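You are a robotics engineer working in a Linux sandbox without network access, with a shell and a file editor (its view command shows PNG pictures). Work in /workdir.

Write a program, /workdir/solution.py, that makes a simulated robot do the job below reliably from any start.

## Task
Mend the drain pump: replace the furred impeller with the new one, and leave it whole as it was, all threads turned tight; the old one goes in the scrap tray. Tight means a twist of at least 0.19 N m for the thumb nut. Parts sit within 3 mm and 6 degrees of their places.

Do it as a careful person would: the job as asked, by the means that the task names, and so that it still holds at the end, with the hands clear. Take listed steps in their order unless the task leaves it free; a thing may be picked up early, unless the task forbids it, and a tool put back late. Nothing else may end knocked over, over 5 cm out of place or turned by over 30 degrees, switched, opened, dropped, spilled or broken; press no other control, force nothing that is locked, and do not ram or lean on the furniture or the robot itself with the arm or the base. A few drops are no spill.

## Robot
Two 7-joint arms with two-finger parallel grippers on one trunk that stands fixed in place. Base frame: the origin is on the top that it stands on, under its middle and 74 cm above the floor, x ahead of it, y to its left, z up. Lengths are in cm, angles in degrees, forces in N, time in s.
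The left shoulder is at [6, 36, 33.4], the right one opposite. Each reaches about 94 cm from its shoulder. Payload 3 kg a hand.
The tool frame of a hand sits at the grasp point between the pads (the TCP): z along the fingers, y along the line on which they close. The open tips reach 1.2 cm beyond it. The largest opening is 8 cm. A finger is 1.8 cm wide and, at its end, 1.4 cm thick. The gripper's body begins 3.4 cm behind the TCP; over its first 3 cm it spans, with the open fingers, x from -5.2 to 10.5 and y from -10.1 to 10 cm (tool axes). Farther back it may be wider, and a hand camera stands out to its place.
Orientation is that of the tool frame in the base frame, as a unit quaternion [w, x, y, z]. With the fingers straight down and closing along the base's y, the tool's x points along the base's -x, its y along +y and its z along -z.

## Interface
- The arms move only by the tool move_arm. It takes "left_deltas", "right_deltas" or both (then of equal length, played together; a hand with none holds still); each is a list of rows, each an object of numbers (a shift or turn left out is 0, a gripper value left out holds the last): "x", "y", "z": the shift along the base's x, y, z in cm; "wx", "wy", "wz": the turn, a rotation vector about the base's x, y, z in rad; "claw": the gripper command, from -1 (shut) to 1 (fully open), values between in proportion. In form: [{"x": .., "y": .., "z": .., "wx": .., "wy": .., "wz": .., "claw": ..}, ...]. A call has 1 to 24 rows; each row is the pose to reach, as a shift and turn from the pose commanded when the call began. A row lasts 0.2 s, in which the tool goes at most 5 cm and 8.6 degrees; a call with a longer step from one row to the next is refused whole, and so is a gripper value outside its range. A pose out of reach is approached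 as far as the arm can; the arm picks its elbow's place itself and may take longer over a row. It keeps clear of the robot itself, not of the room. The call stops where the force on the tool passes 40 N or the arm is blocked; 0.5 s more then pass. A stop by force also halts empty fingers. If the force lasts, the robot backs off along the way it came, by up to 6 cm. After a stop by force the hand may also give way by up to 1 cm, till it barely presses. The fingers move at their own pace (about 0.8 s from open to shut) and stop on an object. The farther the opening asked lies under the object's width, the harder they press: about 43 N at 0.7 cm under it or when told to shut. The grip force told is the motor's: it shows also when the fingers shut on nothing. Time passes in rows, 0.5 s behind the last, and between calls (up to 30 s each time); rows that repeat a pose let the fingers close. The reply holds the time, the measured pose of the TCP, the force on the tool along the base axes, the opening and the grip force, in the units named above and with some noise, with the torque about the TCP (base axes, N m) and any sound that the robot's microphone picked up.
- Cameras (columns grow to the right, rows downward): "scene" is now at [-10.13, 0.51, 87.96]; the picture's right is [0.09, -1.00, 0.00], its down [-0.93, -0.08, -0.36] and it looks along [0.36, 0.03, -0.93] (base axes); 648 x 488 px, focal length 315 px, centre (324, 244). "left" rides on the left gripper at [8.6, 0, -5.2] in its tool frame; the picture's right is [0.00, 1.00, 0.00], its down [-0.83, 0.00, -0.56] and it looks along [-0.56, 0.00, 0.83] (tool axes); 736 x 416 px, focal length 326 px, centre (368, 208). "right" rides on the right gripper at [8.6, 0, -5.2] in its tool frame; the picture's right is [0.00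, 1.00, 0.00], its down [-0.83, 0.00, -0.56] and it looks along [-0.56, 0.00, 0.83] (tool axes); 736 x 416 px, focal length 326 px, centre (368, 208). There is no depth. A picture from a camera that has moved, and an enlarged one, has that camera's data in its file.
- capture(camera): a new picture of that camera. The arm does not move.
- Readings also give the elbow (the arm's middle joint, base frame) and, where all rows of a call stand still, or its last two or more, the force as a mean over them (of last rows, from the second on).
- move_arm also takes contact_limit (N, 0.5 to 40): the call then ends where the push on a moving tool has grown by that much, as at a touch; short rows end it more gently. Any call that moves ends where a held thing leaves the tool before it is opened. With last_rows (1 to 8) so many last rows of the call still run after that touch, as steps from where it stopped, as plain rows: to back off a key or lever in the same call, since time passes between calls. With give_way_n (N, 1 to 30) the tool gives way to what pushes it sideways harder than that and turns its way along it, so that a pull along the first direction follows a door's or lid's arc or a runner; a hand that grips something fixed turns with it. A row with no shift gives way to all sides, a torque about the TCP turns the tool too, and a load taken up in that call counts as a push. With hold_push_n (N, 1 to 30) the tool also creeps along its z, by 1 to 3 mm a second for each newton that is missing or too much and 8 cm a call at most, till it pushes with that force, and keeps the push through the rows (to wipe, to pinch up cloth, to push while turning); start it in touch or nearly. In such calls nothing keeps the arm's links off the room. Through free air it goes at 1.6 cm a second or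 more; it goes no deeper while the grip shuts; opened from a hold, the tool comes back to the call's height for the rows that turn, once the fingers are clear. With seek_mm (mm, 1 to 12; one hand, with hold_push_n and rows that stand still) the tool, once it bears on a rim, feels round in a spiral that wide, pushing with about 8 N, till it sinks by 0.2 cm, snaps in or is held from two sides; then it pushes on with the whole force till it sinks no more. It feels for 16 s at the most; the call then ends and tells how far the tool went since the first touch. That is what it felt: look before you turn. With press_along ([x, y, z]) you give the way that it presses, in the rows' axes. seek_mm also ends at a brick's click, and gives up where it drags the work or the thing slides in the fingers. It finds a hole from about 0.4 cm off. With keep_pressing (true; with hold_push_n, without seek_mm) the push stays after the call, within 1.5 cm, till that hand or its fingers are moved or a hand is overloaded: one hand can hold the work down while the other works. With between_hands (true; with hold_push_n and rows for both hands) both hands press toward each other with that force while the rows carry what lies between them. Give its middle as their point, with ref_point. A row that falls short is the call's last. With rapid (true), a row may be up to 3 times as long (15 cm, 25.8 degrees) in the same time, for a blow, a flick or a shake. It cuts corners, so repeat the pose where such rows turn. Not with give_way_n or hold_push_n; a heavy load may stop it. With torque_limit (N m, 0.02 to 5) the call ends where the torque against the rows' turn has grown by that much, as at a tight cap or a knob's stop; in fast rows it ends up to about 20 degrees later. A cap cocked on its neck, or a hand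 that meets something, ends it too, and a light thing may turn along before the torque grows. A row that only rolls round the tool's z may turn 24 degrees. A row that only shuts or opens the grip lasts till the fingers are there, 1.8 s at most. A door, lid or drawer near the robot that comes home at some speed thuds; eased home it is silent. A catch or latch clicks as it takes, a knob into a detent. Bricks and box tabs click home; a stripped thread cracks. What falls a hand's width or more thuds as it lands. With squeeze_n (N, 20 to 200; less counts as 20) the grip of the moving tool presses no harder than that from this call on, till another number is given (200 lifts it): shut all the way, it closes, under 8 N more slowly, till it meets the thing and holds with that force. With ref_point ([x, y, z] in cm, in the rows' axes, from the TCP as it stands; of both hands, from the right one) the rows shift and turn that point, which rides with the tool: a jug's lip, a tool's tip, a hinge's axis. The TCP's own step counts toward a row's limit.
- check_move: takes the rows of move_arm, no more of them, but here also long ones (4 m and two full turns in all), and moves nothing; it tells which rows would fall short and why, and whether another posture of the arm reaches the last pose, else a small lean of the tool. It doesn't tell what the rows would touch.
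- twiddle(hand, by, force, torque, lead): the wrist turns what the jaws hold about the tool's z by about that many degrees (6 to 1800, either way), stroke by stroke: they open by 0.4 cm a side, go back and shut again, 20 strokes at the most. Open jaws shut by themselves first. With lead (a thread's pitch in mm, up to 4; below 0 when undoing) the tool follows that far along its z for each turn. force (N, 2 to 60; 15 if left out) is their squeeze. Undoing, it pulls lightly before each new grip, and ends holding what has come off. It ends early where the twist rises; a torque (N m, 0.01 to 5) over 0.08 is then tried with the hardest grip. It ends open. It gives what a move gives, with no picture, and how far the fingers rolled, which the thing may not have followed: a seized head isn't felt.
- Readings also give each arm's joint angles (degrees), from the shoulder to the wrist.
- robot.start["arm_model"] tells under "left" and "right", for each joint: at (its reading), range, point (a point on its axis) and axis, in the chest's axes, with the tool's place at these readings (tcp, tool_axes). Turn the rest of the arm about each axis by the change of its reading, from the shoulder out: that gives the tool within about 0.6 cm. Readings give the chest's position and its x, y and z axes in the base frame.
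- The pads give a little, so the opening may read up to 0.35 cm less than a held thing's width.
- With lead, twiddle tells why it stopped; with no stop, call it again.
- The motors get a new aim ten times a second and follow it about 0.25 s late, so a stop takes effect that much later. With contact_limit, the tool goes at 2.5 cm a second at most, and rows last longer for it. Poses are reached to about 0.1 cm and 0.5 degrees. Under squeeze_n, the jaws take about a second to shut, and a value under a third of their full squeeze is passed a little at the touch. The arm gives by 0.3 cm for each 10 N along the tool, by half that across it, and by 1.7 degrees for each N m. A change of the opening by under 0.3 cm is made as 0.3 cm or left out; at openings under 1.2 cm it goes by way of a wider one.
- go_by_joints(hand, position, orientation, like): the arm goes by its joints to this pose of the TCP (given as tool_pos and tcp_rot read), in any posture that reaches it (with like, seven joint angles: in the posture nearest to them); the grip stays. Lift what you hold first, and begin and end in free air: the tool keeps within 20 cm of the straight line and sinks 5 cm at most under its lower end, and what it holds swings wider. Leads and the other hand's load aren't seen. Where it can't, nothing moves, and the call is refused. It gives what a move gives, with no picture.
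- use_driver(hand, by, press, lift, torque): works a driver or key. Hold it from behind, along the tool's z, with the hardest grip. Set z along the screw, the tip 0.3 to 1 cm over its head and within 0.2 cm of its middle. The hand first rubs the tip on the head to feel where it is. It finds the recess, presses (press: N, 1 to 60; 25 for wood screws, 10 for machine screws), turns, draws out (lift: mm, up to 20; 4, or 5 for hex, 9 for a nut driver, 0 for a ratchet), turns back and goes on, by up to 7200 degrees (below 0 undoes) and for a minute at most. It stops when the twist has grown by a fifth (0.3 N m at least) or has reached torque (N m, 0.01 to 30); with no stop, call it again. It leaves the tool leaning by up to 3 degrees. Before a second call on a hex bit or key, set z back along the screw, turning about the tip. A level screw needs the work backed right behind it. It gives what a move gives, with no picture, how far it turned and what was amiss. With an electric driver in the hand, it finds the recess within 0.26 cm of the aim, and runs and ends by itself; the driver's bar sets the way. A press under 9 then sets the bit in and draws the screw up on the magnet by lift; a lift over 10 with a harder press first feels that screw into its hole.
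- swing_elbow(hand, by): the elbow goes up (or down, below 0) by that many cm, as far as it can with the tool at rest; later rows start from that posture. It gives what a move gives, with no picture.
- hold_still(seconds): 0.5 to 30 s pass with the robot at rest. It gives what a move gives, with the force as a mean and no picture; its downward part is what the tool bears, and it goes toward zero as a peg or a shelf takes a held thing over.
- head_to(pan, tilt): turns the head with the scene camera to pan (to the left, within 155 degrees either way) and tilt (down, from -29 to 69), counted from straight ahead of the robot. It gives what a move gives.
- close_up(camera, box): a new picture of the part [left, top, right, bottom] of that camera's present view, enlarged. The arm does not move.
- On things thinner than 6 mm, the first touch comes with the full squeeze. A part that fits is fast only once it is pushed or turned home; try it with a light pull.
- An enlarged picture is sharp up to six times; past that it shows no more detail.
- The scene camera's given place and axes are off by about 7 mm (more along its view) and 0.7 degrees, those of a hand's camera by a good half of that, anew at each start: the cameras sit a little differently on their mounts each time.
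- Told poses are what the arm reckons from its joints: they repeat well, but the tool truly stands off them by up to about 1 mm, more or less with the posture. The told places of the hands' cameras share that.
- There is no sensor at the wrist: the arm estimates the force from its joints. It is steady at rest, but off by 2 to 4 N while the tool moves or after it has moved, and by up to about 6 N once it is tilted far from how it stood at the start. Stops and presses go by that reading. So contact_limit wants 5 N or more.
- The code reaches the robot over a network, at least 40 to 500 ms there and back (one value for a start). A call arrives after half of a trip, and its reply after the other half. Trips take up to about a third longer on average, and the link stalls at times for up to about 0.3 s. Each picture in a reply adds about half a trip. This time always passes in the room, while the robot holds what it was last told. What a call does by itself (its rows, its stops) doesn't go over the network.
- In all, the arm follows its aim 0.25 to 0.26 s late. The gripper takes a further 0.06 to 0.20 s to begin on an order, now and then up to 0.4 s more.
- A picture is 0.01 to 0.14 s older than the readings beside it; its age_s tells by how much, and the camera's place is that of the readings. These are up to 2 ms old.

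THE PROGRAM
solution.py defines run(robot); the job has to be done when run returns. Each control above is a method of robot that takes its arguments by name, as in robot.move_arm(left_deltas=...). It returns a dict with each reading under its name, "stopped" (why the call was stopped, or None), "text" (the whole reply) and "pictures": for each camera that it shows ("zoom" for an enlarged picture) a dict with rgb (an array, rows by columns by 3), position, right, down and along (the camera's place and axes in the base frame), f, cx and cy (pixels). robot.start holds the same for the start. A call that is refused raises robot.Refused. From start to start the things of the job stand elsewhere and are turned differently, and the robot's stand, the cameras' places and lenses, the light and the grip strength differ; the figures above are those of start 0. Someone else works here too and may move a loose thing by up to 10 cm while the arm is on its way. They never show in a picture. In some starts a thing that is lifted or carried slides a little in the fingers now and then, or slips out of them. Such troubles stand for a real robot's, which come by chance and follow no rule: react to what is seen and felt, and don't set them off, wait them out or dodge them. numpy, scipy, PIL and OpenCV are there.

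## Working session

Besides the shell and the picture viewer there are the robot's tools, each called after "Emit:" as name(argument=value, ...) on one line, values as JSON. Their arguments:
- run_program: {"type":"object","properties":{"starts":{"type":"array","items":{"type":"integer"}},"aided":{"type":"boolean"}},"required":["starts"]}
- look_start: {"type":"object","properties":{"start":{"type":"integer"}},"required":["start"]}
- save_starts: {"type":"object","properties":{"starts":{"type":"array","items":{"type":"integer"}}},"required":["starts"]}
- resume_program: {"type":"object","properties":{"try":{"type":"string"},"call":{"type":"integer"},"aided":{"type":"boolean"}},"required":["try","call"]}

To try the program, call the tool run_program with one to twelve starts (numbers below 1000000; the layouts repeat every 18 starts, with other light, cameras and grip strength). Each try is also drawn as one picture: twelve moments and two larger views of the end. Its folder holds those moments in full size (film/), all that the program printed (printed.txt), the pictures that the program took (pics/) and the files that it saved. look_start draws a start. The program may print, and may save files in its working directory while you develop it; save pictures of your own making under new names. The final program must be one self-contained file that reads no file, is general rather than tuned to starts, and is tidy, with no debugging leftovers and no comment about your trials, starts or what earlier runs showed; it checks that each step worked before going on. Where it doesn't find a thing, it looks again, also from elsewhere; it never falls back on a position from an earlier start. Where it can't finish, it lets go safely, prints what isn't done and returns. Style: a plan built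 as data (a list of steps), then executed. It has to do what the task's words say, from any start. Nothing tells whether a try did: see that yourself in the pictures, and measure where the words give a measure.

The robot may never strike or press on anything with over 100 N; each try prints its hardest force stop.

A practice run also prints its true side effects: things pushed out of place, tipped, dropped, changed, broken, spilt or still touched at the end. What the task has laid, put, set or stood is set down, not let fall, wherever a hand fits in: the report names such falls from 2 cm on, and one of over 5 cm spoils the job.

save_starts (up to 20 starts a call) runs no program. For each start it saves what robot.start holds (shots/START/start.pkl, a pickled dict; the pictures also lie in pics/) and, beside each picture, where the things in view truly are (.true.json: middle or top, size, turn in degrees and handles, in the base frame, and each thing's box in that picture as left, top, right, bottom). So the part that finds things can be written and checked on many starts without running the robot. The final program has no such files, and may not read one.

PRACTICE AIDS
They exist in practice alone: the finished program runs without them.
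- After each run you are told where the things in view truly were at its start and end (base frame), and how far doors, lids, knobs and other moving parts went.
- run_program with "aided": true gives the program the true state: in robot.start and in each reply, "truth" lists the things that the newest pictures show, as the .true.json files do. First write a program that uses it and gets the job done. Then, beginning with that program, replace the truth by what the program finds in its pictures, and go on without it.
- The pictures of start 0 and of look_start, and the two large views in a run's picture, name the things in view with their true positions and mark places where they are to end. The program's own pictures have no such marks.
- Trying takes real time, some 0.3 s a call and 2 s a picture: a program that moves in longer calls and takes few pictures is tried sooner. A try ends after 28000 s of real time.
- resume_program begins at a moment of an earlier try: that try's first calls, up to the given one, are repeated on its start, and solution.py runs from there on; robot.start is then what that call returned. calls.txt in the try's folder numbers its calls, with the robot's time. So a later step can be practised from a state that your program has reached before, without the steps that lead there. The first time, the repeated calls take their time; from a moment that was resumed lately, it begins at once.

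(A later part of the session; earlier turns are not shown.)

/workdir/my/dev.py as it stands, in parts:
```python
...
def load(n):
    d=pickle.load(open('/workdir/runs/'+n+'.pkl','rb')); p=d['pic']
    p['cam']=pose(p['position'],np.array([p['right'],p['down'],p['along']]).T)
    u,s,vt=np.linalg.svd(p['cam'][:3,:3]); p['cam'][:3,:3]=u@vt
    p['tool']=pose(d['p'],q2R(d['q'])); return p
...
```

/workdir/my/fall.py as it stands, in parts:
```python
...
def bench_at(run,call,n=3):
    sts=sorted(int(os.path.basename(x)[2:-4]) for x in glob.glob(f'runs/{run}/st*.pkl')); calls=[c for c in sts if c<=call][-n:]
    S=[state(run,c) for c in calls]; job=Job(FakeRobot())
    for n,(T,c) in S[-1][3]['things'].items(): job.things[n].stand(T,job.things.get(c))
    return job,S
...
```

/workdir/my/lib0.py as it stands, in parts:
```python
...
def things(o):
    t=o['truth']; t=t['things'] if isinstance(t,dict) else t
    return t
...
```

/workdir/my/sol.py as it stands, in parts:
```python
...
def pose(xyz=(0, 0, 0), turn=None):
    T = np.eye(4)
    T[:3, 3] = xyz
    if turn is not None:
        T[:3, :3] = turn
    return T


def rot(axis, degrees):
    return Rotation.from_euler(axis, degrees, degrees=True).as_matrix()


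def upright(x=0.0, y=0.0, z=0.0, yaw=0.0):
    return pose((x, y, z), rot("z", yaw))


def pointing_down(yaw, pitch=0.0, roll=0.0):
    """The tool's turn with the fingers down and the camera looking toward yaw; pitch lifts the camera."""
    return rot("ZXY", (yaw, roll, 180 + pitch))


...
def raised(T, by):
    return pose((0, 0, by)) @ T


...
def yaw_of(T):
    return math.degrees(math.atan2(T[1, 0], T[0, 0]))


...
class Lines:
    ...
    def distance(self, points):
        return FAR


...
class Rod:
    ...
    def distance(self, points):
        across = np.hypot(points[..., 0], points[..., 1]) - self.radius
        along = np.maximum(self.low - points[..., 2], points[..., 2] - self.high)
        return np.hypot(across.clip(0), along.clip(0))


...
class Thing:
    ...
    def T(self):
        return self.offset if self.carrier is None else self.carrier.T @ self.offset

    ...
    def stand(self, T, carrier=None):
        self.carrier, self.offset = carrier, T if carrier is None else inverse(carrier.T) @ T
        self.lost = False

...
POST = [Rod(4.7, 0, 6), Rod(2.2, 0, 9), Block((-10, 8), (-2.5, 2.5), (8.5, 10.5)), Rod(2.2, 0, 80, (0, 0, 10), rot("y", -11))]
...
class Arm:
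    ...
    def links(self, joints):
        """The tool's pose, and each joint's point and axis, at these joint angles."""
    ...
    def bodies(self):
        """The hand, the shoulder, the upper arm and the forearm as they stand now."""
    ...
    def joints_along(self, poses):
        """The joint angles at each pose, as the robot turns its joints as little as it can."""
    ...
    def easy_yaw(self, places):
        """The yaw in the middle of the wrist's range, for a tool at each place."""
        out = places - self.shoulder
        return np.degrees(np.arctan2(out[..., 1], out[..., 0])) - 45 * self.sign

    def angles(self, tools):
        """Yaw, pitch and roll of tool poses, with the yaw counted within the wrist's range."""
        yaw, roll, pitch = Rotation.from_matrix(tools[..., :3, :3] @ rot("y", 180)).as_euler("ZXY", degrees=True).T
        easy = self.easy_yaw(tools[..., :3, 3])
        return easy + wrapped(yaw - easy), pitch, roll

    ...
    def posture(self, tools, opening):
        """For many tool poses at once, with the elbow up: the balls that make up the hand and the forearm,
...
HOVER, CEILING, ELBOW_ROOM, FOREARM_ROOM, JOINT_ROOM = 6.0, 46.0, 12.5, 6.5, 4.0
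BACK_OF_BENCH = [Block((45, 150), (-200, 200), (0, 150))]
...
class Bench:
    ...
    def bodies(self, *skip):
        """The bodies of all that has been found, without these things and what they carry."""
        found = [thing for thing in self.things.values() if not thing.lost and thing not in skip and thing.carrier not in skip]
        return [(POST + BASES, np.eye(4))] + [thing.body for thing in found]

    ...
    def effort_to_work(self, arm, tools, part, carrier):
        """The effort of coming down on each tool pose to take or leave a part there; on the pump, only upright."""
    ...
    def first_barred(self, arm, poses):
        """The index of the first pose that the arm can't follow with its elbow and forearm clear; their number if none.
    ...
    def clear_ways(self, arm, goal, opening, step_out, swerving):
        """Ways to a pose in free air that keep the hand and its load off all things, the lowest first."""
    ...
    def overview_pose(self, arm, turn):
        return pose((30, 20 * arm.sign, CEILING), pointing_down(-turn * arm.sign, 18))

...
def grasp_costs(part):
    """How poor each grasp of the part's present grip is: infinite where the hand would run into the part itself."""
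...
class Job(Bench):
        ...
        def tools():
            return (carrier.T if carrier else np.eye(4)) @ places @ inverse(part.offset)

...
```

```bash
cd /workdir && cat my/reach.py && cat my/p/b_things.py
```

```text
"""reach.py run:call:part[:n] : can the fallen part (or n random falls) be grasped or shoved, by the model"""
from fall import *
def can_grasp(job,part):
    best=np.inf
    for part.grip in part.grips:
        own=grasp_costs(part); o=np.isfinite(own)
        if o.any():
            for arm in job.arms: best=min(best,(own[o]+job.effort_to_work(arm,part.T@part.grip.grasps[o],part,None)).min())
        if np.isfinite(best): break
    return best
def can_shove(job,part):
    out=[]
    for arm in job.arms:
        s,e,c=job.shoves(arm,part); k=c.argmin()
        if np.isfinite(c[k]): out.append((arm.side[0],int(np.isfinite(c).sum()),round(c[k]),np.round(arm.angles(s[k])).tolist(),s[k][:2,3].round().tolist(),(e[k]-s[k])[:2,3].round(1).tolist()))
    return out
LIES={'nut':(0,90,180),'clamp':(0,180),'pump':(0,90,90,128),'imp':(0,129)}
if __name__=='__main__':
  for a in sys.argv[1:]:
    run,call,name,*n=a.split(':'); job,S=bench_at(run,int(call),1); part=[p for p in job.parts if p.name.startswith(name)][0]
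    if not n:
        t=time.time(); print(a,part.centre.round(1),can_grasp(job,part),can_shove(job,part),round(time.time()-t)); continue
    rng=np.random.default_rng(1); res=[0,0,0]; lies=[v for k,v in LIES.items() if k in part.name][0] if 'imp' not in part.name else LIES['imp']
    while sum(res)<int(n[0]):
        turn=rot('ZYZ',(rng.uniform(0,360),rng.choice(lies),rng.choice([90,270,180]))); az=rng.uniform(0,6.28); far=rng.uniform(7,25); last=None
        for r in np.arange(4,far,0.5):
            T=pose(job.pump.T[:3,3]*(1,1,0)+(r*math.cos(az),r*math.sin(az),-(part.hull@turn[2]).min()),turn); h=apply(T,part.hull)
            if distance(job.bodies(part),h).min()>0.02: last=T
            elif last is not None: break
        if last is None: continue
        part.stand(last); g=can_grasp(job,part)
        k=0 if np.isfinite(g) else 1 if can_shove(job,part) else 2; res[k]+=1
        if k==2: print('   stuck',part.centre.round(1),round(float(tilt_of(last))))
    print(a,'grasp/shove/stuck',res,flush=True)
# ---------------------------------------------------------------- the things of the job

class Thing:
    """Something with a shape and marks (points that do or don't show a colour); it looks the same again when turned
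    by its symmetry. Its pose is kept relative to what carries it: the pump, the tray, an arm, or None for the bench."""

    def __init__(self, name, shapes, marks, radius, symmetry=360):
        self.name, self.shapes, self.marks, self.radius, self.symmetry = name, shapes, marks, radius, symmetry
        self.carrier, self.offset, self.lost = None, None, True

    @property
    def T(self):
        return self.offset if self.carrier is None else self.carrier.T @ self.offset

    @property
    def body(self):
        return self.shapes, self.T

    def stand(self, T, carrier=None):
        self.carrier, self.offset = carrier, T if carrier is None else inverse(carrier.T) @ T
        self.lost = False

    def least_turned(self, T):
        """Of the poses that look the same as T, the one that is turned least from where the thing was."""
        return T @ upright(yaw=self.symmetry * round(wrapped(yaw_of(self.T) - yaw_of(T)) / self.symmetry))


class Grip:
    """Tool poses that take a part by one feature, the best first; what the jaws then read, and their opening around it."""

    def __init__(self, width, opening, grasps):
        self.width, self.opening, self.grasps = width, opening, np.array(grasps)


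def from_above(height, spins=range(0, 360, 15), pitches=range(-45, 46, 15)):
    """Grasps on a part's axis that keep the finger tips at the same level however the hand is pitched."""
    turns = [pointing_down(spin, pitch) for pitch in sorted(pitches, key=abs) for spin in spins]
    return [pose((0, 0, height - FINGER_TIP[2] + np.abs(turn[2]) @ FINGER_TIP), turn) for turn in turns]


def from_all_sides(*points, spins=range(0, 360, 15)):
    """Grasps that have one of these points between the pads, at their middle or nearer to their ends and edges."""
    turns = [pointing_down(spin, pitch) for pitch in range(0, 360, 15) for spin in spins]
    on_pads = [(x, 0, z) for z in (0, 0.35, 0.7) for x in (0, 0.45, -0.45)]
    return [pose(point - turn @ on_pad, turn) for on_pad in on_pads for point in points for turn in turns]


class Part(Thing):
    """A part of the pump, with its origin under its middle.

    seats: its poses on the pump that are all alike; play: how far it may be off them across and along its axis;
    pull: the most that it may take to lift it there; grips: the usual one, then those for a part that has fallen.
    """

    def __init__(self, name, shapes, marks, radius, symmetry, colour, seats, play, pull, grips):
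        super().__init__(name, shapes, marks, radius, symmetry)
        self.colour, self.seats, self.play, self.pull = colour, np.array(seats), play, pull
        self.grips, self.grip, self.askew = grips, grips[0], False
        self.hull = np.vstack([outline(shapes, np.eye(4), eye, 1.0)[0] for eye in FAR * np.vstack([np.eye(3), -np.eye(3)])])
        self.hull = np.unique(self.hull.round(1), axis=0)

    @property
    def centre(self):
        return apply(self.T, self.hull.mean(0))

    @property
    def level(self):
        """Whether it stands upright on the bench or on what carries it."""
        return tilt_of(self.offset) < 4 and (self.carrier is not None or self.offset[2, 3] < 0.25)


class Nut(Part):
    @property
    def thread_left(self):
        """How far the nut is, on its stud, from being right down."""
        return self.offset[2, 3] - NUT_SEAT

    def tool(self, yaw, T=None):
        return pose(apply(self.T if T is None else T, self.grips[0].grasps[0, :3, 3]), pointing_down(yaw))


STUD_Y, SHAFT_SEAT, HOUSING_SEAT, PLATE_SEAT, NUT_SEAT = 4.6, 7.7, 7.0, 10.7, 11.1
THREAD_PITCH, THREAD_LENGTH = 0.1, 0.6
TRAY_FLOOR = 0.4
FINGER_TIP = (0.9, 0, 1.2)
COIL = [Block((2.5, 5.8), (-2.5, 2.5), (0.6, 5))]


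def make_pump():
    """Its origin is on the bench under the shaft, the outlet points along -x and the studs stand on y."""
    shapes = [Block((-5, 6.03), (-8.52, 8.52), (0, 0.58), trim=0.3),
              Block((-3.37, 3.37), (-5.96, 5.96), (6.3, 7), trim=1.6),
              Block((-5.6, -3.3), (-2.8, 1.2), (6.3, 7), plain=True),
              Block((-3, 5.8), (-2.5, 2.5), (0.6, 5), plain=True),
              Block((-2.5, 2.5), (-4.3, 4.3), (0.6, 6.4), plain=True),
              Ring(0.6, SHAFT_SEAT), Rod(0.3, SHAFT_SEAT, 8.86), Ring(0.18, 9.11)]
    shapes += [Ring(0.39, 0.98, (x, y, 0)) for x in (-3.6, 4.6) for y in (-7.2, 7.2)]
    shapes += [Block((-5, -4), ys, (7, 9.4), plain=True) for ys in ((-2.6, -1.8), (0.2, 1))]
    for at in ((0, STUD_Y, 0), (0, -STUD_Y, 0)):
        shapes += [Rod(0.625, 7, PLATE_SEAT, at), Rod(0.3, PLATE_SEAT, 11.76, at), Ring(0.27, 11.96, at)]
    marks = {"green": lattice((-4.4, -2.2, 0.5, 3, 5.4), (-7.7, 7.7), [0.6]),
             "brass": np.vstack([circle(0.7, 12.5, 5, (0, y)) for y in (-STUD_Y, STUD_Y)]),
             "cream": lattice((-3.6, -4.6, -5.5), [-0.8], [9.3]),
             "not green": np.vstack([lattice((-3, 4), (-9.5, 9.5), [0.3]), lattice((-6, 7), (-7, 7), [0.3])])}
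    return Thing("pump", shapes, marks, 10.5)


def make_nut(name, y):
    shapes = [Rod(1.25, 0.4, 1.4, rims=[0.4, 1.4]), Rod(0.66, 0, 0.4, rims=[0]), Ring(0.45, 0), Ring(0.3, 1.4)]
    marks = {"brass": circle(0.75, 1.3, 12), "not brass": circle(1.9, 0.8, 8)}
    seats = [upright(0, y, NUT_SEAT, yaw) for yaw in range(0, 360, 15)]
    grips = [Grip(2.37, 3.0, from_above(1.5)), Grip(2.37, 3.3, from_all_sides((0, 0, 0.9), (0, 0, 0.55)))]
    return Nut(name, shapes, marks, 1.3, 1, "brass", seats, play=(0.015, 0.3), pull=10, grips=grips)


def make_plate():
    shapes = [Block((-2.2, 2.2), (-6, 6), (0, 0.4), trim=0.05), Ring(1.38, 0.4)]
    shapes += [Ring(0.36, 0.4, (0, y, 0)) for y in (-STUD_Y, STUD_Y)]
    shapes += [Block((1.91 * s, 2.2 * s), (-2.18, 2.18), (0.2, 1.7), trim=0.05) for s in (-1, 1)]
    marks = {"edge": np.vstack([lattice((-2.2, 2.2), (-5.5, -4.5, -3.5, 3.5, 4.5, 5.5), [0.3]),
                                lattice((-1.5, -0.5, 0.5, 1.5), (-6, 6), [0.3]), lattice((-2.05, 2.05), (-1.5, 0, 1.5), [1.7]),
                                lattice([0], (-1.38, 1.38, -STUD_Y, STUD_Y), [0.4])]),
             "not edge": np.vstack([lattice((-1.1, 1.1), (-4.6, 4.6), [0.4]), lattice((-3.4, 3.4), (-5, 5), [0]),
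                                    lattice([0], (-7.2, 7.2), [0])])}
    across = from_all_sides((0, 0, 1.3), (0, -1.8, 1.3), (0, 1.8, 1.3), (0, -4.5, 0.2), (0, 4.5, 0.2), spins=(90, 270))
    by_a_tab = from_all_sides((-2.05, 0, 1.3), (2.05, 0, 1.3), spins=(0, 180))
    grips = [Grip(4.33, 6.5, from_above(1.77, spins=(90, 270))), Grip(4.35, 6.5, across + by_a_tab)]
    seats = [upright(z=PLATE_SEAT)]
    return Part("clamp plate", shapes, marks, 6.4, 180, "grey", seats, play=(0.12, 0.04), pull=15, grips=grips)


def make_housing():
    shapes = [Rod(2.855, 0, 3.7, rims=[0, 3.7]), Rod(1.3, 3.7, 5.65), Ring(0.974, 5.8),
              Rod(0.955, 2.7, 6, (0, -0.8, 1.61), rot("y", -90), rims=[6])]
    marks = {"cream": np.vstack([circle(2.3, 3.7, 10), lattice((-3.6, -4.3, -5, -5.6), [-0.8], [2])]),
             "not cream": circle(4.2, 2.5, 10)[[0, 1, 2, 3, 7, 8, 9]]}
    grips = [Grip(2.45, 4.2, from_above(5.15)), Grip(2.45, 4.6, from_all_sides((0, 0, 5))),
             Grip(5.6, 8, from_all_sides((0, 0, 1.85)))]
    seats = [upright(z=HOUSING_SEAT)]
    return Part("pump housing", shapes, marks, 6.2, 360, "cream", seats, play=(0.1, 0.06), pull=15, grips=grips)


def make_impeller(name, colour):
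    shapes = [Rod(2, 0, 0.2, rims=[0, 0.2]), Rod(0.75, 0, 1.17, sides=False), Rod(0.75, 1.17, 2.38), Ring(0.65, 2.5)]
    shapes += [Block((0.7, 1.94), (-0.1, 0.1), (0.1, 1.17), turn=rot("z", 90 + 60 * k)) for k in range(6)]
    marks = {colour: np.vstack([circle(1.45, 0.5, 10), circle(0.35, 2.3, 3)]), "not " + colour: circle(2.7, 0.6, 8)}
    seats = [upright(z=SHAFT_SEAT, yaw=yaw) for yaw in range(0, 360, 60)]
    grips = [Grip(1.39, 3.0, from_above(2.65)), Grip(3.9, 6.0, from_all_sides((0, 0, 0.5))),
             Grip(1.39, 2.6, from_above(2.65, range(0, 360, 5), range(-60, 61, 5)))]
    return Part(name, shapes, marks, 2.0, 60, colour, seats, play=(0.02, 0.3), pull=38, grips=grips)


def make_tray():
    shapes = [Block((-5.6, 5.6), (-4.1, 4.1), (0, TRAY_FLOOR), plain=True)]
    shapes += [Block((-6.4, 6.4), (4.4 * s, 5 * s), (0, 3), plain=True) for s in (-1, 1)]
    shapes += [Block((5.9 * s, 6.5 * s), (-4.9, 4.9), (0, 3), plain=True) for s in (-1, 1)]

    def frame(x, y):
        return np.vstack([lattice((-x, x), (-3, 0, 3), [3]), lattice((-4.5, -1.5, 1.5, 4.5), (-y, y), [3])])
    marks = {"red": np.vstack([frame(5.9, 4.4), lattice((-2, 2), [0], [1])]), "not red": frame(7.2, 5.7)}
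    return Thing("scrap tray", shapes, marks, 8.2, 180)


def make_leaflet():
    """A tent of card; its printed face looks along -y."""
    slope = rot("x", 63.2)
    shapes = [Block((-21, 21), (0, 29.7), (-0.2, 0), (0, -9.65, 0), slope, trim=0.05),
              Block((-21, 21), (-3, 9.65), (0, 13), plain=True), Block((-21, 21), (2, 7), (0, 22), plain=True)]

    def on_face(*places):
        return apply(pose((0, -9.65, 0), slope), [(across, up, 0) for across, up in places])
    marks = {"green": on_face((-17.5, 19.5), (-14, 17.8), (-11.5, 19), (-7.5, 5), (-1, 3), (2, 4.5), (6.3, 10), (6.3, 4),
                              (6.3, 7), (18.3, 10), (18.3, 7), (18.3, 3.7), (9, 11.2), (16, 11.2)),
             "blue": on_face((-4.7, 19.8), (-1.3, 25.2), (12.3, 6.8)),
             "paper": on_face(*itertools.product((-19.8, 20.1), (2, 9, 16, 23, 28.5)), (4, 28), (12, 28), (-10, 1), (10, 1))}
    return Thing("leaflet", shapes, marks, 23.0)
```

```bash
cd /workdir && cat my/fall.py | head -60
```

```text
"""fall.py run:call:part ... : see_fallen offline on the three pictures up to that call"""
from show import *
class FakeRobot:
    Refused=KeyError
    def __init__(s): s.start=pickle.load(open('/workdir/shots/0/start.pkl','rb'))
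def bench_at(run,call,n=3):
    sts=sorted(int(os.path.basename(x)[2:-4]) for x in glob.glob(f'runs/{run}/st*.pkl')); calls=[c for c in sts if c<=call][-n:]
    S=[state(run,c) for c in calls]; job=Job(FakeRobot())
    for n,(T,c) in S[-1][3]['things'].items(): job.things[n].stand(T,job.things.get(c))
    return job,S
def sheet(job,S,part,size=150):
    ims=[]
    for v,rgb,_,_ in S:
        sc=200/size; im=draw(v,[part.body],sc=sc,rgb=rgb,gain=1.3); u,w=(v.project(part.centre)*sc).astype(int); im=np.pad(im,((100,100),(100,100),(0,0)))
        u=np.clip(u,0,im.shape[1]-200); w=np.clip(w,0,im.shape[0]-200); ims.append(im[w:w+200,u:u+200])
    return ims
if __name__=='__main__':
    ims=[]
    for a in sys.argv[1:]:
        run,call,name=a.split(':'); run=run if '_' in run else '028_start'+run
        job,S=bench_at(run,int(call)); part=[p for p in job.parts if p.name.startswith(name)][0]; part.lost=True; t=time.time()
        views=[s[0] for s in S]; mid=np.mean([apply(v.cam,(0,0,29)) for v in views],0)*(1,1,0); part.stand(upright(*mid)); part.lost=True
        sup,T=job.see_fallen(views,part,part.T,15,[]); job.note_lie(part,T); ok=''
        print(a,ok,part.centre,'tilt',round(float(tilt_of(part.T))),'yaw',round(yaw_of(part.T)),getattr(part.carrier,'name',None),f'{sup:.2f} {time.time()-t:.0f}s',flush=True)
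        pickle.dump((part.T,getattr(part.carrier,'name',None)),open(f'/tmp/f_{run}_{call}.pkl','wb'))
        ims+=sheet(job,S,part,40+20*part.radius)
    grid(ims,6)
```

```bash
cd /workdir && cat > my/barred.py <<'E'
"""barred.py run call side j1,j2,j3,j7 : why the ways out are barred, by the model"""
from fall import *
from scipy.optimize import least_squares
def at_state(run,call,side,known):
    job,S=bench_at(run,call,1); arm=[a for a in job.arms if a.side==side][0]
    st=pickle.load(open(f'/workdir/runs/{run}/st{call:03d}.pkl','rb')); T=st['tool']
    def gap(j):
        F=arm.links(j)[0]; return np.r_[F[:3,3]-T[:3,3],30*Rotation.from_matrix(F[:3,:3]@T[:3,:3].T).as_rotvec(),(j[[0,1,2,6]]-known)/5]
    j0=arm.joints.copy(); j0[[0,1,2,6]]=known
    r=least_squares(gap,j0); arm.joints=r.x; arm.T=arm.aim=T; arm.width=st['width']; arm.first_short=lambda poses:len(poses)
    job.worker=arm; return job,arm
def explain(job,arm,poses):
    joints=np.array([arm.joints,*arm.joints_along(poses)]); low,high=np.transpose(arm.model['range'])
    limbs=np.array([arm.limbs(a) for a in joints]); back=[(BACK_OF_BENCH,job.pump.T)]
    el=distance(back,limbs[:,:2]).min(1); fa=distance(job.bodies(arm)[1:],limbs[:,2:]).min(1)
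    k=job.first_barred(arm,poses)
    if k<len(poses): print('   barred at',k,'of',len(poses),'pos',poses[k][:3,3].round(),'j',joints[k+1].round(),'elbow',el[k+1].round(1),'now',el[0].round(1),'forearm',fa[k+1].round(1),'min elbow',el.min().round(1))
    else: print('   free')
if __name__=='__main__':
    job,arm=at_state(sys.argv[1],int(sys.argv[2]),sys.argv[3],np.array(eval(sys.argv[4]),float))
    print(arm.joints.round(),arm.model['range'])
    asides=[arm.shoulder*(1,1,0)+rot("z",turn*arm.sign)@(44,0,38) for turn in (60,90)]
    for place in [pose(a,pointing_down(arm.easy_yaw(a))) for a in asides]+[job.overview_pose(arm,90)]:
        print(place[:3,3])
        for so,sw in ((0,False),(12,False),(0,True)):
            print(' ',so,sw)
            for way in itertools.islice(job.clear_ways(arm,place,arm.width,so,sw),6): explain(job,arm,way)
E
python3 my/barred.py 053_start239 970 right 94,-30,-14,64
```

```text
[ 94. -30. -14. 172. -11.  37.  64.] [[-164.0, 164.0], [-99.0, 99.0], [-164.0, 164.0], [6.0, 174.0], [-164.0, 164.0], [-33.0, 179.0], [-209.0, 119.0]]
[ 28.   -74.11  38.  ]
  0 False
  12 False
  0 True
[  6. -80.  38.]
  0 False
  12 False
  0 True
[ 30. -20.  46.]
  0 False
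   barred at 1 of 15 pos [11. -7. 21.] j [ 93. -36. -17. 172. -13.  44.  57.] elbow 12.4 now 14.3 forearm 21.8 min elbow 7.0
   barred at 2 of 15 pos [13. -7. 23.] j [ 92. -38. -20. 169. -14.  50.  49.] elbow 12.0 now 14.3 forearm 22.7 min elbow 7.7
   barred at 0 of 14 pos [ 9. -6. 22.] j [ 94. -36. -13. 171. -11.  45.  64.] elbow 12.3 now 14.3 forearm 23.5 min elbow 6.4
   barred at 0 of 14 pos [ 9. -6. 22.] j [ 94. -36. -13. 171. -11.  45.  64.] elbow 12.3 now 14.3 forearm 23.5 min elbow 7.2
   barred at 0 of 14 pos [ 9. -6. 22.] j [ 94. -36. -13. 171. -11.  45.  64.] elbow 12.3 now 14.3 forearm 23.5 min elbow 5.8
   barred at 0 of 15 pos [ 9. -6. 22.] j [ 94. -36. -13. 171. -11.  45.  64.] elbow 12.3 now 14.3 forearm 23.5 min elbow 6.6
  12 False
   barred at 10 of 18 pos [ 25. -12.  31.] j [ 84. -44. -30. 155. -20.  74.  14.] elbow 12.3 now 14.3 forearm 26.6 min elbow 9.4
   barred at 11 of 18 pos [ 27. -13.  34.] j [ 85. -44. -32. 151. -21.  80.   7.] elbow 12.1 now 14.3 forearm 29.1 min elbow 9.6
   barred at 9 of 17 pos [ 25. -12.  31.] j [ 85. -44. -30. 155. -20.  73.  19.] elbow 12.2 now 14.3 forearm 26.9 min elbow 9.0
   barred at 10 of 18 pos [ 26. -12.  33.] j [ 85. -44. -31. 152. -20.  77.  14.] elbow 12.3 now 14.3 forearm 28.2 min elbow 9.3
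   barred at 9 of 17 pos [ 24. -11.  32.] j [ 85. -44. -29. 155. -19.  72.  23.] elbow 12.1 now 14.3 forearm 27.2 min elbow 8.6
   barred at 10 of 18 pos [ 26. -11.  33.] j [ 85. -44. -30. 152. -19.  76.  18.] elbow 12.2 now 14.3 forearm 28.6 min elbow 8.9
  0 True
   barred at 1 of 15 pos [11. -7. 21.] j [ 93. -36. -17. 172. -13.  44.  57.] elbow 12.4 now 14.3 forearm 21.8 min elbow 7.0
   barred at 2 of 15 pos [13. -7. 23.] j [ 92. -38. -20. 169. -14.  50.  49.] elbow 12.0 now 14.3 forearm 22.7 min elbow 7.7
   barred at 0 of 14 pos [ 9. -6. 22.] j [ 94. -36. -13. 171. -11.  45.  64.] elbow 12.3 now 14.3 forearm 23.5 min elbow 6.4
   barred at 0 of 14 pos [ 9. -6. 22.] j [ 94. -36. -13. 171. -11.  45.  64.] elbow 12.3 now 14.3 forearm 23.5 min elbow 7.2
   barred at 0 of 14 pos [ 9. -6. 22.] j [ 94. -36. -13. 171. -11.  45.  64.] elbow 12.3 now 14.3 forearm 23.5 min elbow 5.8
   barred at 0 of 15 pos [ 9. -6. 22.] j [ 94. -36. -13. 171. -11.  45.  64.] elbow 12.3 now 14.3 forearm 23.5 min elbow 6.6
```

```bash
cd /workdir && cat > /tmp/x.py <<'E'
import sys; sys.path.insert(0,'/workdir/my')
from barred import *
def setj(arm,T,known):
    def gap(j):
        F=arm.links(j)[0]; return np.r_[F[:3,3]-T[:3,3],30*Rotation.from_matrix(F[:3,:3]@T[:3,:3].T).as_rotvec(),(j[[0,1,2,6]]-known)/5]
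    j0=arm.joints.copy(); j0[[0,1,2,6]]=known; arm.joints=least_squares(gap,j0).x; arm.T=arm.aim=T; arm.first_short=lambda p:len(p)
for run,call in (('053_start221',282),('053_start239',330),('053_start203',310),('050_start149',323),('050_start131',293)):
    job,S=bench_at(run,call,1); L,R=job.arms
    setj(R,job.overview_pose(R,90),(32,-42,8,-52))
    a=L.shoulder*(1,1,0)+rot('z',60)@(44,0,38); setj(L,pose(a,pointing_down(L.easy_yaw(a))),(-33,-23,-24,-37))
    part=job.things['new impeller']; print(run,part.T[:3,3].round(2),round(yaw_of(part.T)),job.pump.T[:2,3].round(2))
    for gi in (0,2):
        part.grip=part.grips[gi]; own=grasp_costs(part); o=np.isfinite(own); tools=part.T@part.grip.grasps
        for w in (None,L):
            job.worker=w; c=own.copy(); c[o]+=job.effort_to_work(L,tools[o],part,None); k=np.flatnonzero(np.isfinite(c))
            print('  grip',gi,'other arm' if w else 'alone',len(k))
        for i in k[np.argsort(c[k])][:12]:
            over=raised(tools[i],HOVER); n=[len(list(itertools.islice(job.clear_ways(L,over,8,so,sw),6))) for so,sw in ((0,False),(12,False),(0,True))]
            balls,radii,span,bend=L.posture(np.array([tools[i],over]),part.grip.opening)
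            print('     ',np.round(L.angles(tools[i])),round(c[i],1),n,'post',(distance([(POST,np.eye(4))],balls)-radii.clip(0,4.5)).min(1).round(1),'things',(distance(job.bodies(part)[1:],balls)-radii).min(1).round(1),'arm',(distance(R.bodies,balls)-radii.clip(0,4.5)).min(1).round(1),span.round(),bend.round())
E
python3 /tmp/x.py
```

```text
053_start221 [ 4.9  -9.37  0.  ] -2 [12.73 -2.79]
  grip 0 alone 2
  grip 0 other arm 0
  grip 2 alone 9
  grip 2 other arm 2
      [-117.   60.    0.] 104.0 [0, 0, 0] post [1.6 0.9] things [1.1 2.8] arm [5.3 2.5] [59. 58.] [70. 67.]
      [-117.   55.    0.] 104.8 [0, 0, 0] post [0.8 0.3] things [1.1 2.8] arm [5.  0.2] [57. 56.] [74. 71.]
053_start239 [ 4.73 -9.72  0.  ] 26 [12.69 -2.86]
  grip 0 alone 2
  grip 0 other arm 0
  grip 2 alone 12
  grip 2 other arm 1
      [-119.   60.   -0.] 93.6 [0, 0, 0] post [1.4 0.7] things [1.3 3.1] arm [5.7 2.9] [59. 58.] [69. 66.]
053_start203 [  4.2 -10.6   0. ] 42 [12.7  -2.85]
  grip 0 alone 0
  grip 0 other arm 0
  grip 2 alone 11
  grip 2 other arm 3
      [-123.   60.    0.] 82.4 [0, 0, 1] post [1.3 0.4] things [2.1 4.1] arm [6.5 3.9] [59. 58.] [68. 65.]
      [-118.   60.    0.] 92.6 [0, 0, 0] post [2.2 1.4] things [2. 4.] arm [5.1 2.3] [60. 59.] [68. 65.]
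      [-118.   55.    0.] 94.6 [0, 0, 0] post [1.3 0.6] things [2. 4.] arm [4.7 1. ] [58. 57.] [73. 70.]
050_start149 [  4.9 -10.6   0. ] 26 [12.74 -2.87]
  grip 0 alone 2
  grip 0 other arm 0
  grip 2 alone 15
  grip 2 other arm 3
      [-124.   60.    0.] 83.7 [0, 0, 1] post [1.1 0.3] things [1.7 3.7] arm [6.6 3.7] [59. 58.] [67. 65.]
      [-119.   60.   -0.] 96.7 [0, 0, 0] post [2.  1.3] things [1.6 3.6] arm [5.2 2.4] [60. 59.] [68. 65.]
      [-119.   55.    0.] 98.7 [0, 0, 0] post [1.2 0.6] things [1.7 3.5] arm [4.7 0.8] [58. 57.] [72. 70.]
050_start131 [ 4.55 -9.72  0.  ] 26 [12.7  -2.83]
  grip 0 alone 2
  grip 0 other arm 0
  grip 2 alone 14
  grip 2 other arm 2
      [-119.   60.   -0.] 91.7 [0, 0, 0] post [1.4 0.7] things [1.4 3.2] arm [5.7 3. ] [59. 58.] [69. 66.]
      [-114.   60.    0.] 116.7 [0, 0, 0] post [2.4 1.8] things [1.3 3.1] arm [4.4 1.5] [60. 59.] [70. 66.]
```

```bash
cd /workdir && cat > /tmp/y.py <<'E'
import sys; sys.path.insert(0,'/workdir/my')
from barred import *
def setj(arm,T,known):
    def gap(j):
        F=arm.links(j)[0]; return np.r_[F[:3,3]-T[:3,3],30*Rotation.from_matrix(F[:3,:3]@T[:3,:3].T).as_rotvec(),(j[[0,1,2,6]]-known)/5]
    j0=arm.joints.copy(); j0[[0,1,2,6]]=known; arm.joints=least_squares(gap,j0).x; arm.T=arm.aim=T; arm.first_short=lambda p:len(p)
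job,S=bench_at('053_start221',282,1); L,R=job.arms
a=L.shoulder*(1,1,0)+rot('z',60)@(44,0,38); setj(L,pose(a,pointing_down(L.easy_yaw(a))),(-33,-23,-24,-37))
part=job.things['new impeller']; part.stand(upright(4.67,-9.79,0,-20.3))
for known in ((32,-42,8,-52),(59,-42,-11,-39)):
    setj(R,job.overview_pose(R,90),known); print('right',R.joints.round(),[p.round().tolist() for p in R.links(R.joints)[1]])
    for gi in (0,2):
        part.grip=part.grips[gi]; own=grasp_costs(part); o=np.isfinite(own); tools=part.T@part.grip.grasps
        job.worker=None; c=own.copy(); c[o]+=job.effort_to_work(L,tools[o],part,None); k=np.flatnonzero(np.isfinite(c))
        for i in k[np.argsort(c[k])][:12]:
            over=raised(tools[i],HOVER); job.worker=None; n=[len(list(itertools.islice(job.clear_ways(L,over,3,so,sw),6))) for so,sw in ((0,False),(12,False),(0,True))]
            job.worker=L; n2=[len(list(itertools.islice(job.clear_ways(L,over,8,so,sw),6))) for so,sw in ((0,False),(12,False),(0,True))]
            balls,radii,span,bend=L.posture(np.array([tools[i],over]),part.grip.opening)
            d=np.array([(distance([b],balls)-radii.clip(0,4.5)).min() for b in R.bodies]); w=(distance(R.bodies,balls)-radii.clip(0,4.5))[1].argmin()
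            print('  ',gi,np.round(L.angles(tools[i])),round(c[i],1),n,n2,'post',(distance([(POST,np.eye(4))],balls)-radii.clip(0,4.5)).min(1).round(1),'things',(distance(job.bodies(part)[1:],balls)-radii).min(1).round(1),'arm',d.round(1),balls[1,w].round(),span.round(),bend.round())
E
python3 /tmp/y.py
```

```text
right [ 32. -42.   8. 137.  -9.  96. -52.] [[6.0, -36.0, 33.0], [6.0, -36.0, 33.0], [-12.0, -47.0, 57.0], [-7.0, -43.0, 62.0], [23.0, -19.0, 67.0], [23.0, -19.0, 67.0], [30.0, -17.0, 56.0]]
   0 [-275.  -30.    0.] 73.9 [6, 6, 6] [0, 0, 0] post [0.6 0.2] things [1.1 2.4] arm [14.5 -4.3  2.  23.1] [  3. -23.  32.] [49. 49.] [69. 76.]
   0 [-95.  30.   0.] 74.4 [6, 6, 6] [0, 0, 0] post [0.6 0.2] things [1.1 2.4] arm [14.5 -4.3  2.  23.1] [  3. -23.  32.] [49. 49.] [69. 76.]
   2 [-115.   35.    0.] 84.9 [0, 0, 6] [0, 0, 2] post [0.2 0.3] things [1.2 3.1] arm [17.9 -1.9  4.2 24.6] [ -2. -24.  31.] [50. 50.] [71. 76.]
   2 [-120.   60.    0.] 87.9 [0, 0, 6] [0, 0, 0] post [1.2 0.5] things [1.4 3.3] arm [21.   3.1  7.5 27.5] [ -7. -30.  22.] [59. 58.] [69. 66.]
   2 [-110.   35.    0.] 95.4 [0, 0, 6] [0, 0, 0] post [1.  0.6] things [1.4 2.9] arm [17.  -3.   3.  24.3] [ -1. -24.  31.] [51. 50.] [73. 78.]
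   2 [-290.  -35.    0.] 97.4 [0, 0, 6] [0, 0, 0] post [1.  0.6] things [1.4 2.9] arm [17.  -3.   3.  24.3] [ -1. -24.  31.] [51. 50.] [73. 78.]
   2 [-95.  30.   0.] 102.0 [6, 6, 6] [0, 0, 0] post [0.6 0.2] things [1.1 2.6] arm [14.5 -4.3  2.  23.1] [  3. -23.  32.] [49. 49.] [69. 76.]
   2 [-275.  -30.    0.] 103.4 [6, 6, 6] [0, 0, 0] post [0.6 0.2] things [1.1 2.6] arm [14.5 -4.3  2.  23.1] [  3. -23.  32.] [49. 49.] [69. 76.]
   2 [-90.  30.   0.] 106.5 [6, 6, 6] [0, 1, 0] post [1.  0.7] things [0.8 2.5] arm [13.7 -4.5  1.5 23. ] [  5. -23.  32.] [49. 49.] [69. 76.]
   2 [-270.  -30.    0.] 107.6 [6, 6, 6] [0, 0, 0] post [1.  0.7] things [0.8 2.5] arm [13.7 -4.5  1.5 23. ] [  5. -23.  32.] [49. 49.] [69. 76.]
   2 [-115.   50.    0.] 107.9 [0, 0, 6] [0, 0, 0] post [0.7 0.4] things [1.4 3.1] arm [18.9 -2.   3.9 25.7] [ -4. -28.  26.] [56. 55.] [77. 75.]
   2 [-105.   35.   -0.] 108.2 [1, 1, 6] [0, 0, 0] post [1.7 1. ] things [1.3 2.8] arm [16.1 -4.1  1.9 24.1] [  1. -25.  31.] [51. 50.] [74. 80.]
   2 [-85.  30.   0.] 108.7 [6, 6, 6] [0, 0, 0] post [1.4 1.1] things [0.3 2.4] arm [13.1 -3.8  1.2 23. ] [  6. -23.  32.] [49. 49.] [69. 76.]
   2 [-265.  -30.    0.] 109.6 [6, 6, 6] [0, 0, 0] post [1.4 1.1] things [0.3 2.4] arm [13.1 -3.8  1.2 23. ] [  6. -23.  32.] [49. 49.] [69. 76.]
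right [ 59. -42. -11. 136. -19. 100. -39.] [[6.0, -36.0, 33.0], [6.0, -36.0, 33.0], [-5.0, -54.0, 57.0], [-0.0, -50.0, 62.0], [24.0, -20.0, 68.0], [24.0, -20.0, 68.0], [30.0, -17.0, 56.0]]
   0 [-275.  -30.    0.] 73.9 [6, 6, 6] [2, 4, 2] post [0.6 0.2] things [1.1 2.4] arm [14.5 -0.8  0.9 25.3] [  3. -23.  32.] [49. 49.] [69. 76.]
   0 [-95.  30.   0.] 74.4 [6, 6, 6] [2, 4, 2] post [0.6 0.2] things [1.1 2.4] arm [14.5 -0.8  0.9 25.3] [  3. -23.  32.] [49. 49.] [69. 76.]
   2 [-115.   35.    0.] 84.9 [0, 0, 6] [0, 0, 2] post [0.2 0.3] things [1.2 3.1] arm [17.9 -3.1  3.  27.5] [ -2. -24.  31.] [50. 50.] [71. 76.]
   2 [-120.   60.    0.] 87.9 [0, 0, 6] [0, 0, 2] post [1.2 0.5] things [1.4 3.3] arm [21.   1.2  6.5 31. ] [ -7. -30.  22.] [59. 58.] [69. 66.]
   2 [-110.   35.    0.] 95.4 [0, 0, 6] [0, 0, 2] post [1.  0.6] things [1.4 2.9] arm [17.  -3.5  1.8 27. ] [ -1. -24.  31.] [51. 50.] [73. 78.]
   2 [-290.  -35.    0.] 97.4 [0, 0, 6] [0, 0, 2] post [1.  0.6] things [1.4 2.9] arm [17.  -3.5  1.8 27. ] [ -1. -24.  31.] [51. 50.] [73. 78.]
   2 [-95.  30.   0.] 102.0 [6, 6, 6] [2, 4, 2] post [0.6 0.2] things [1.1 2.6] arm [14.5 -0.8  0.9 25.3] [  3. -23.  32.] [49. 49.] [69. 76.]
   2 [-275.  -30.    0.] 103.4 [6, 6, 6] [2, 4, 2] post [0.6 0.2] things [1.1 2.6] arm [14.5 -0.8  0.9 25.3] [  3. -23.  32.] [49. 49.] [69. 76.]
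   2 [-90.  30.   0.] 106.5 [6, 6, 6] [2, 6, 2] post [1.  0.7] things [0.8 2.5] arm [13.7 -0.3  0.6 25. ] [  5. -23.  32.] [49. 49.] [69. 76.]
   2 [-270.  -30.    0.] 107.6 [6, 6, 6] [2, 4, 2] post [1.  0.7] things [0.8 2.5] arm [13.7 -0.3  0.6 25. ] [  5. -23.  32.] [49. 49.] [69. 76.]
   2 [-115.   50.    0.] 107.9 [0, 0, 6] [0, 0, 2] post [0.7 0.4] things [1.4 3.1] arm [18.9 -3.1  2.8 28.9] [ -4. -28.  26.] [56. 55.] [77. 75.]
   2 [-105.   35.   -0.] 108.2 [1, 1, 6] [0, 0, 2] post [1.7 1. ] things [1.3 2.8] arm [16.1 -3.2  0.7 26.5] [  1. -25.  31.] [51. 50.] [74. 80.]
   2 [-85.  30.   0.] 108.7 [6, 6, 6] [4, 6, 4] post [1.4 1.1] things [0.3 2.4] arm [13.1  0.4  0.5 24.8] [  6. -23.  32.] [49. 49.] [69. 76.]
   2 [-265.  -30.    0.] 109.6 [6, 6, 6] [2, 4, 2] post [1.4 1.1] things [0.3 2.4] arm [13.1  0.4  0.5 24.8] [  6. -23.  32.] [49. 49.] [69. 76.]
```

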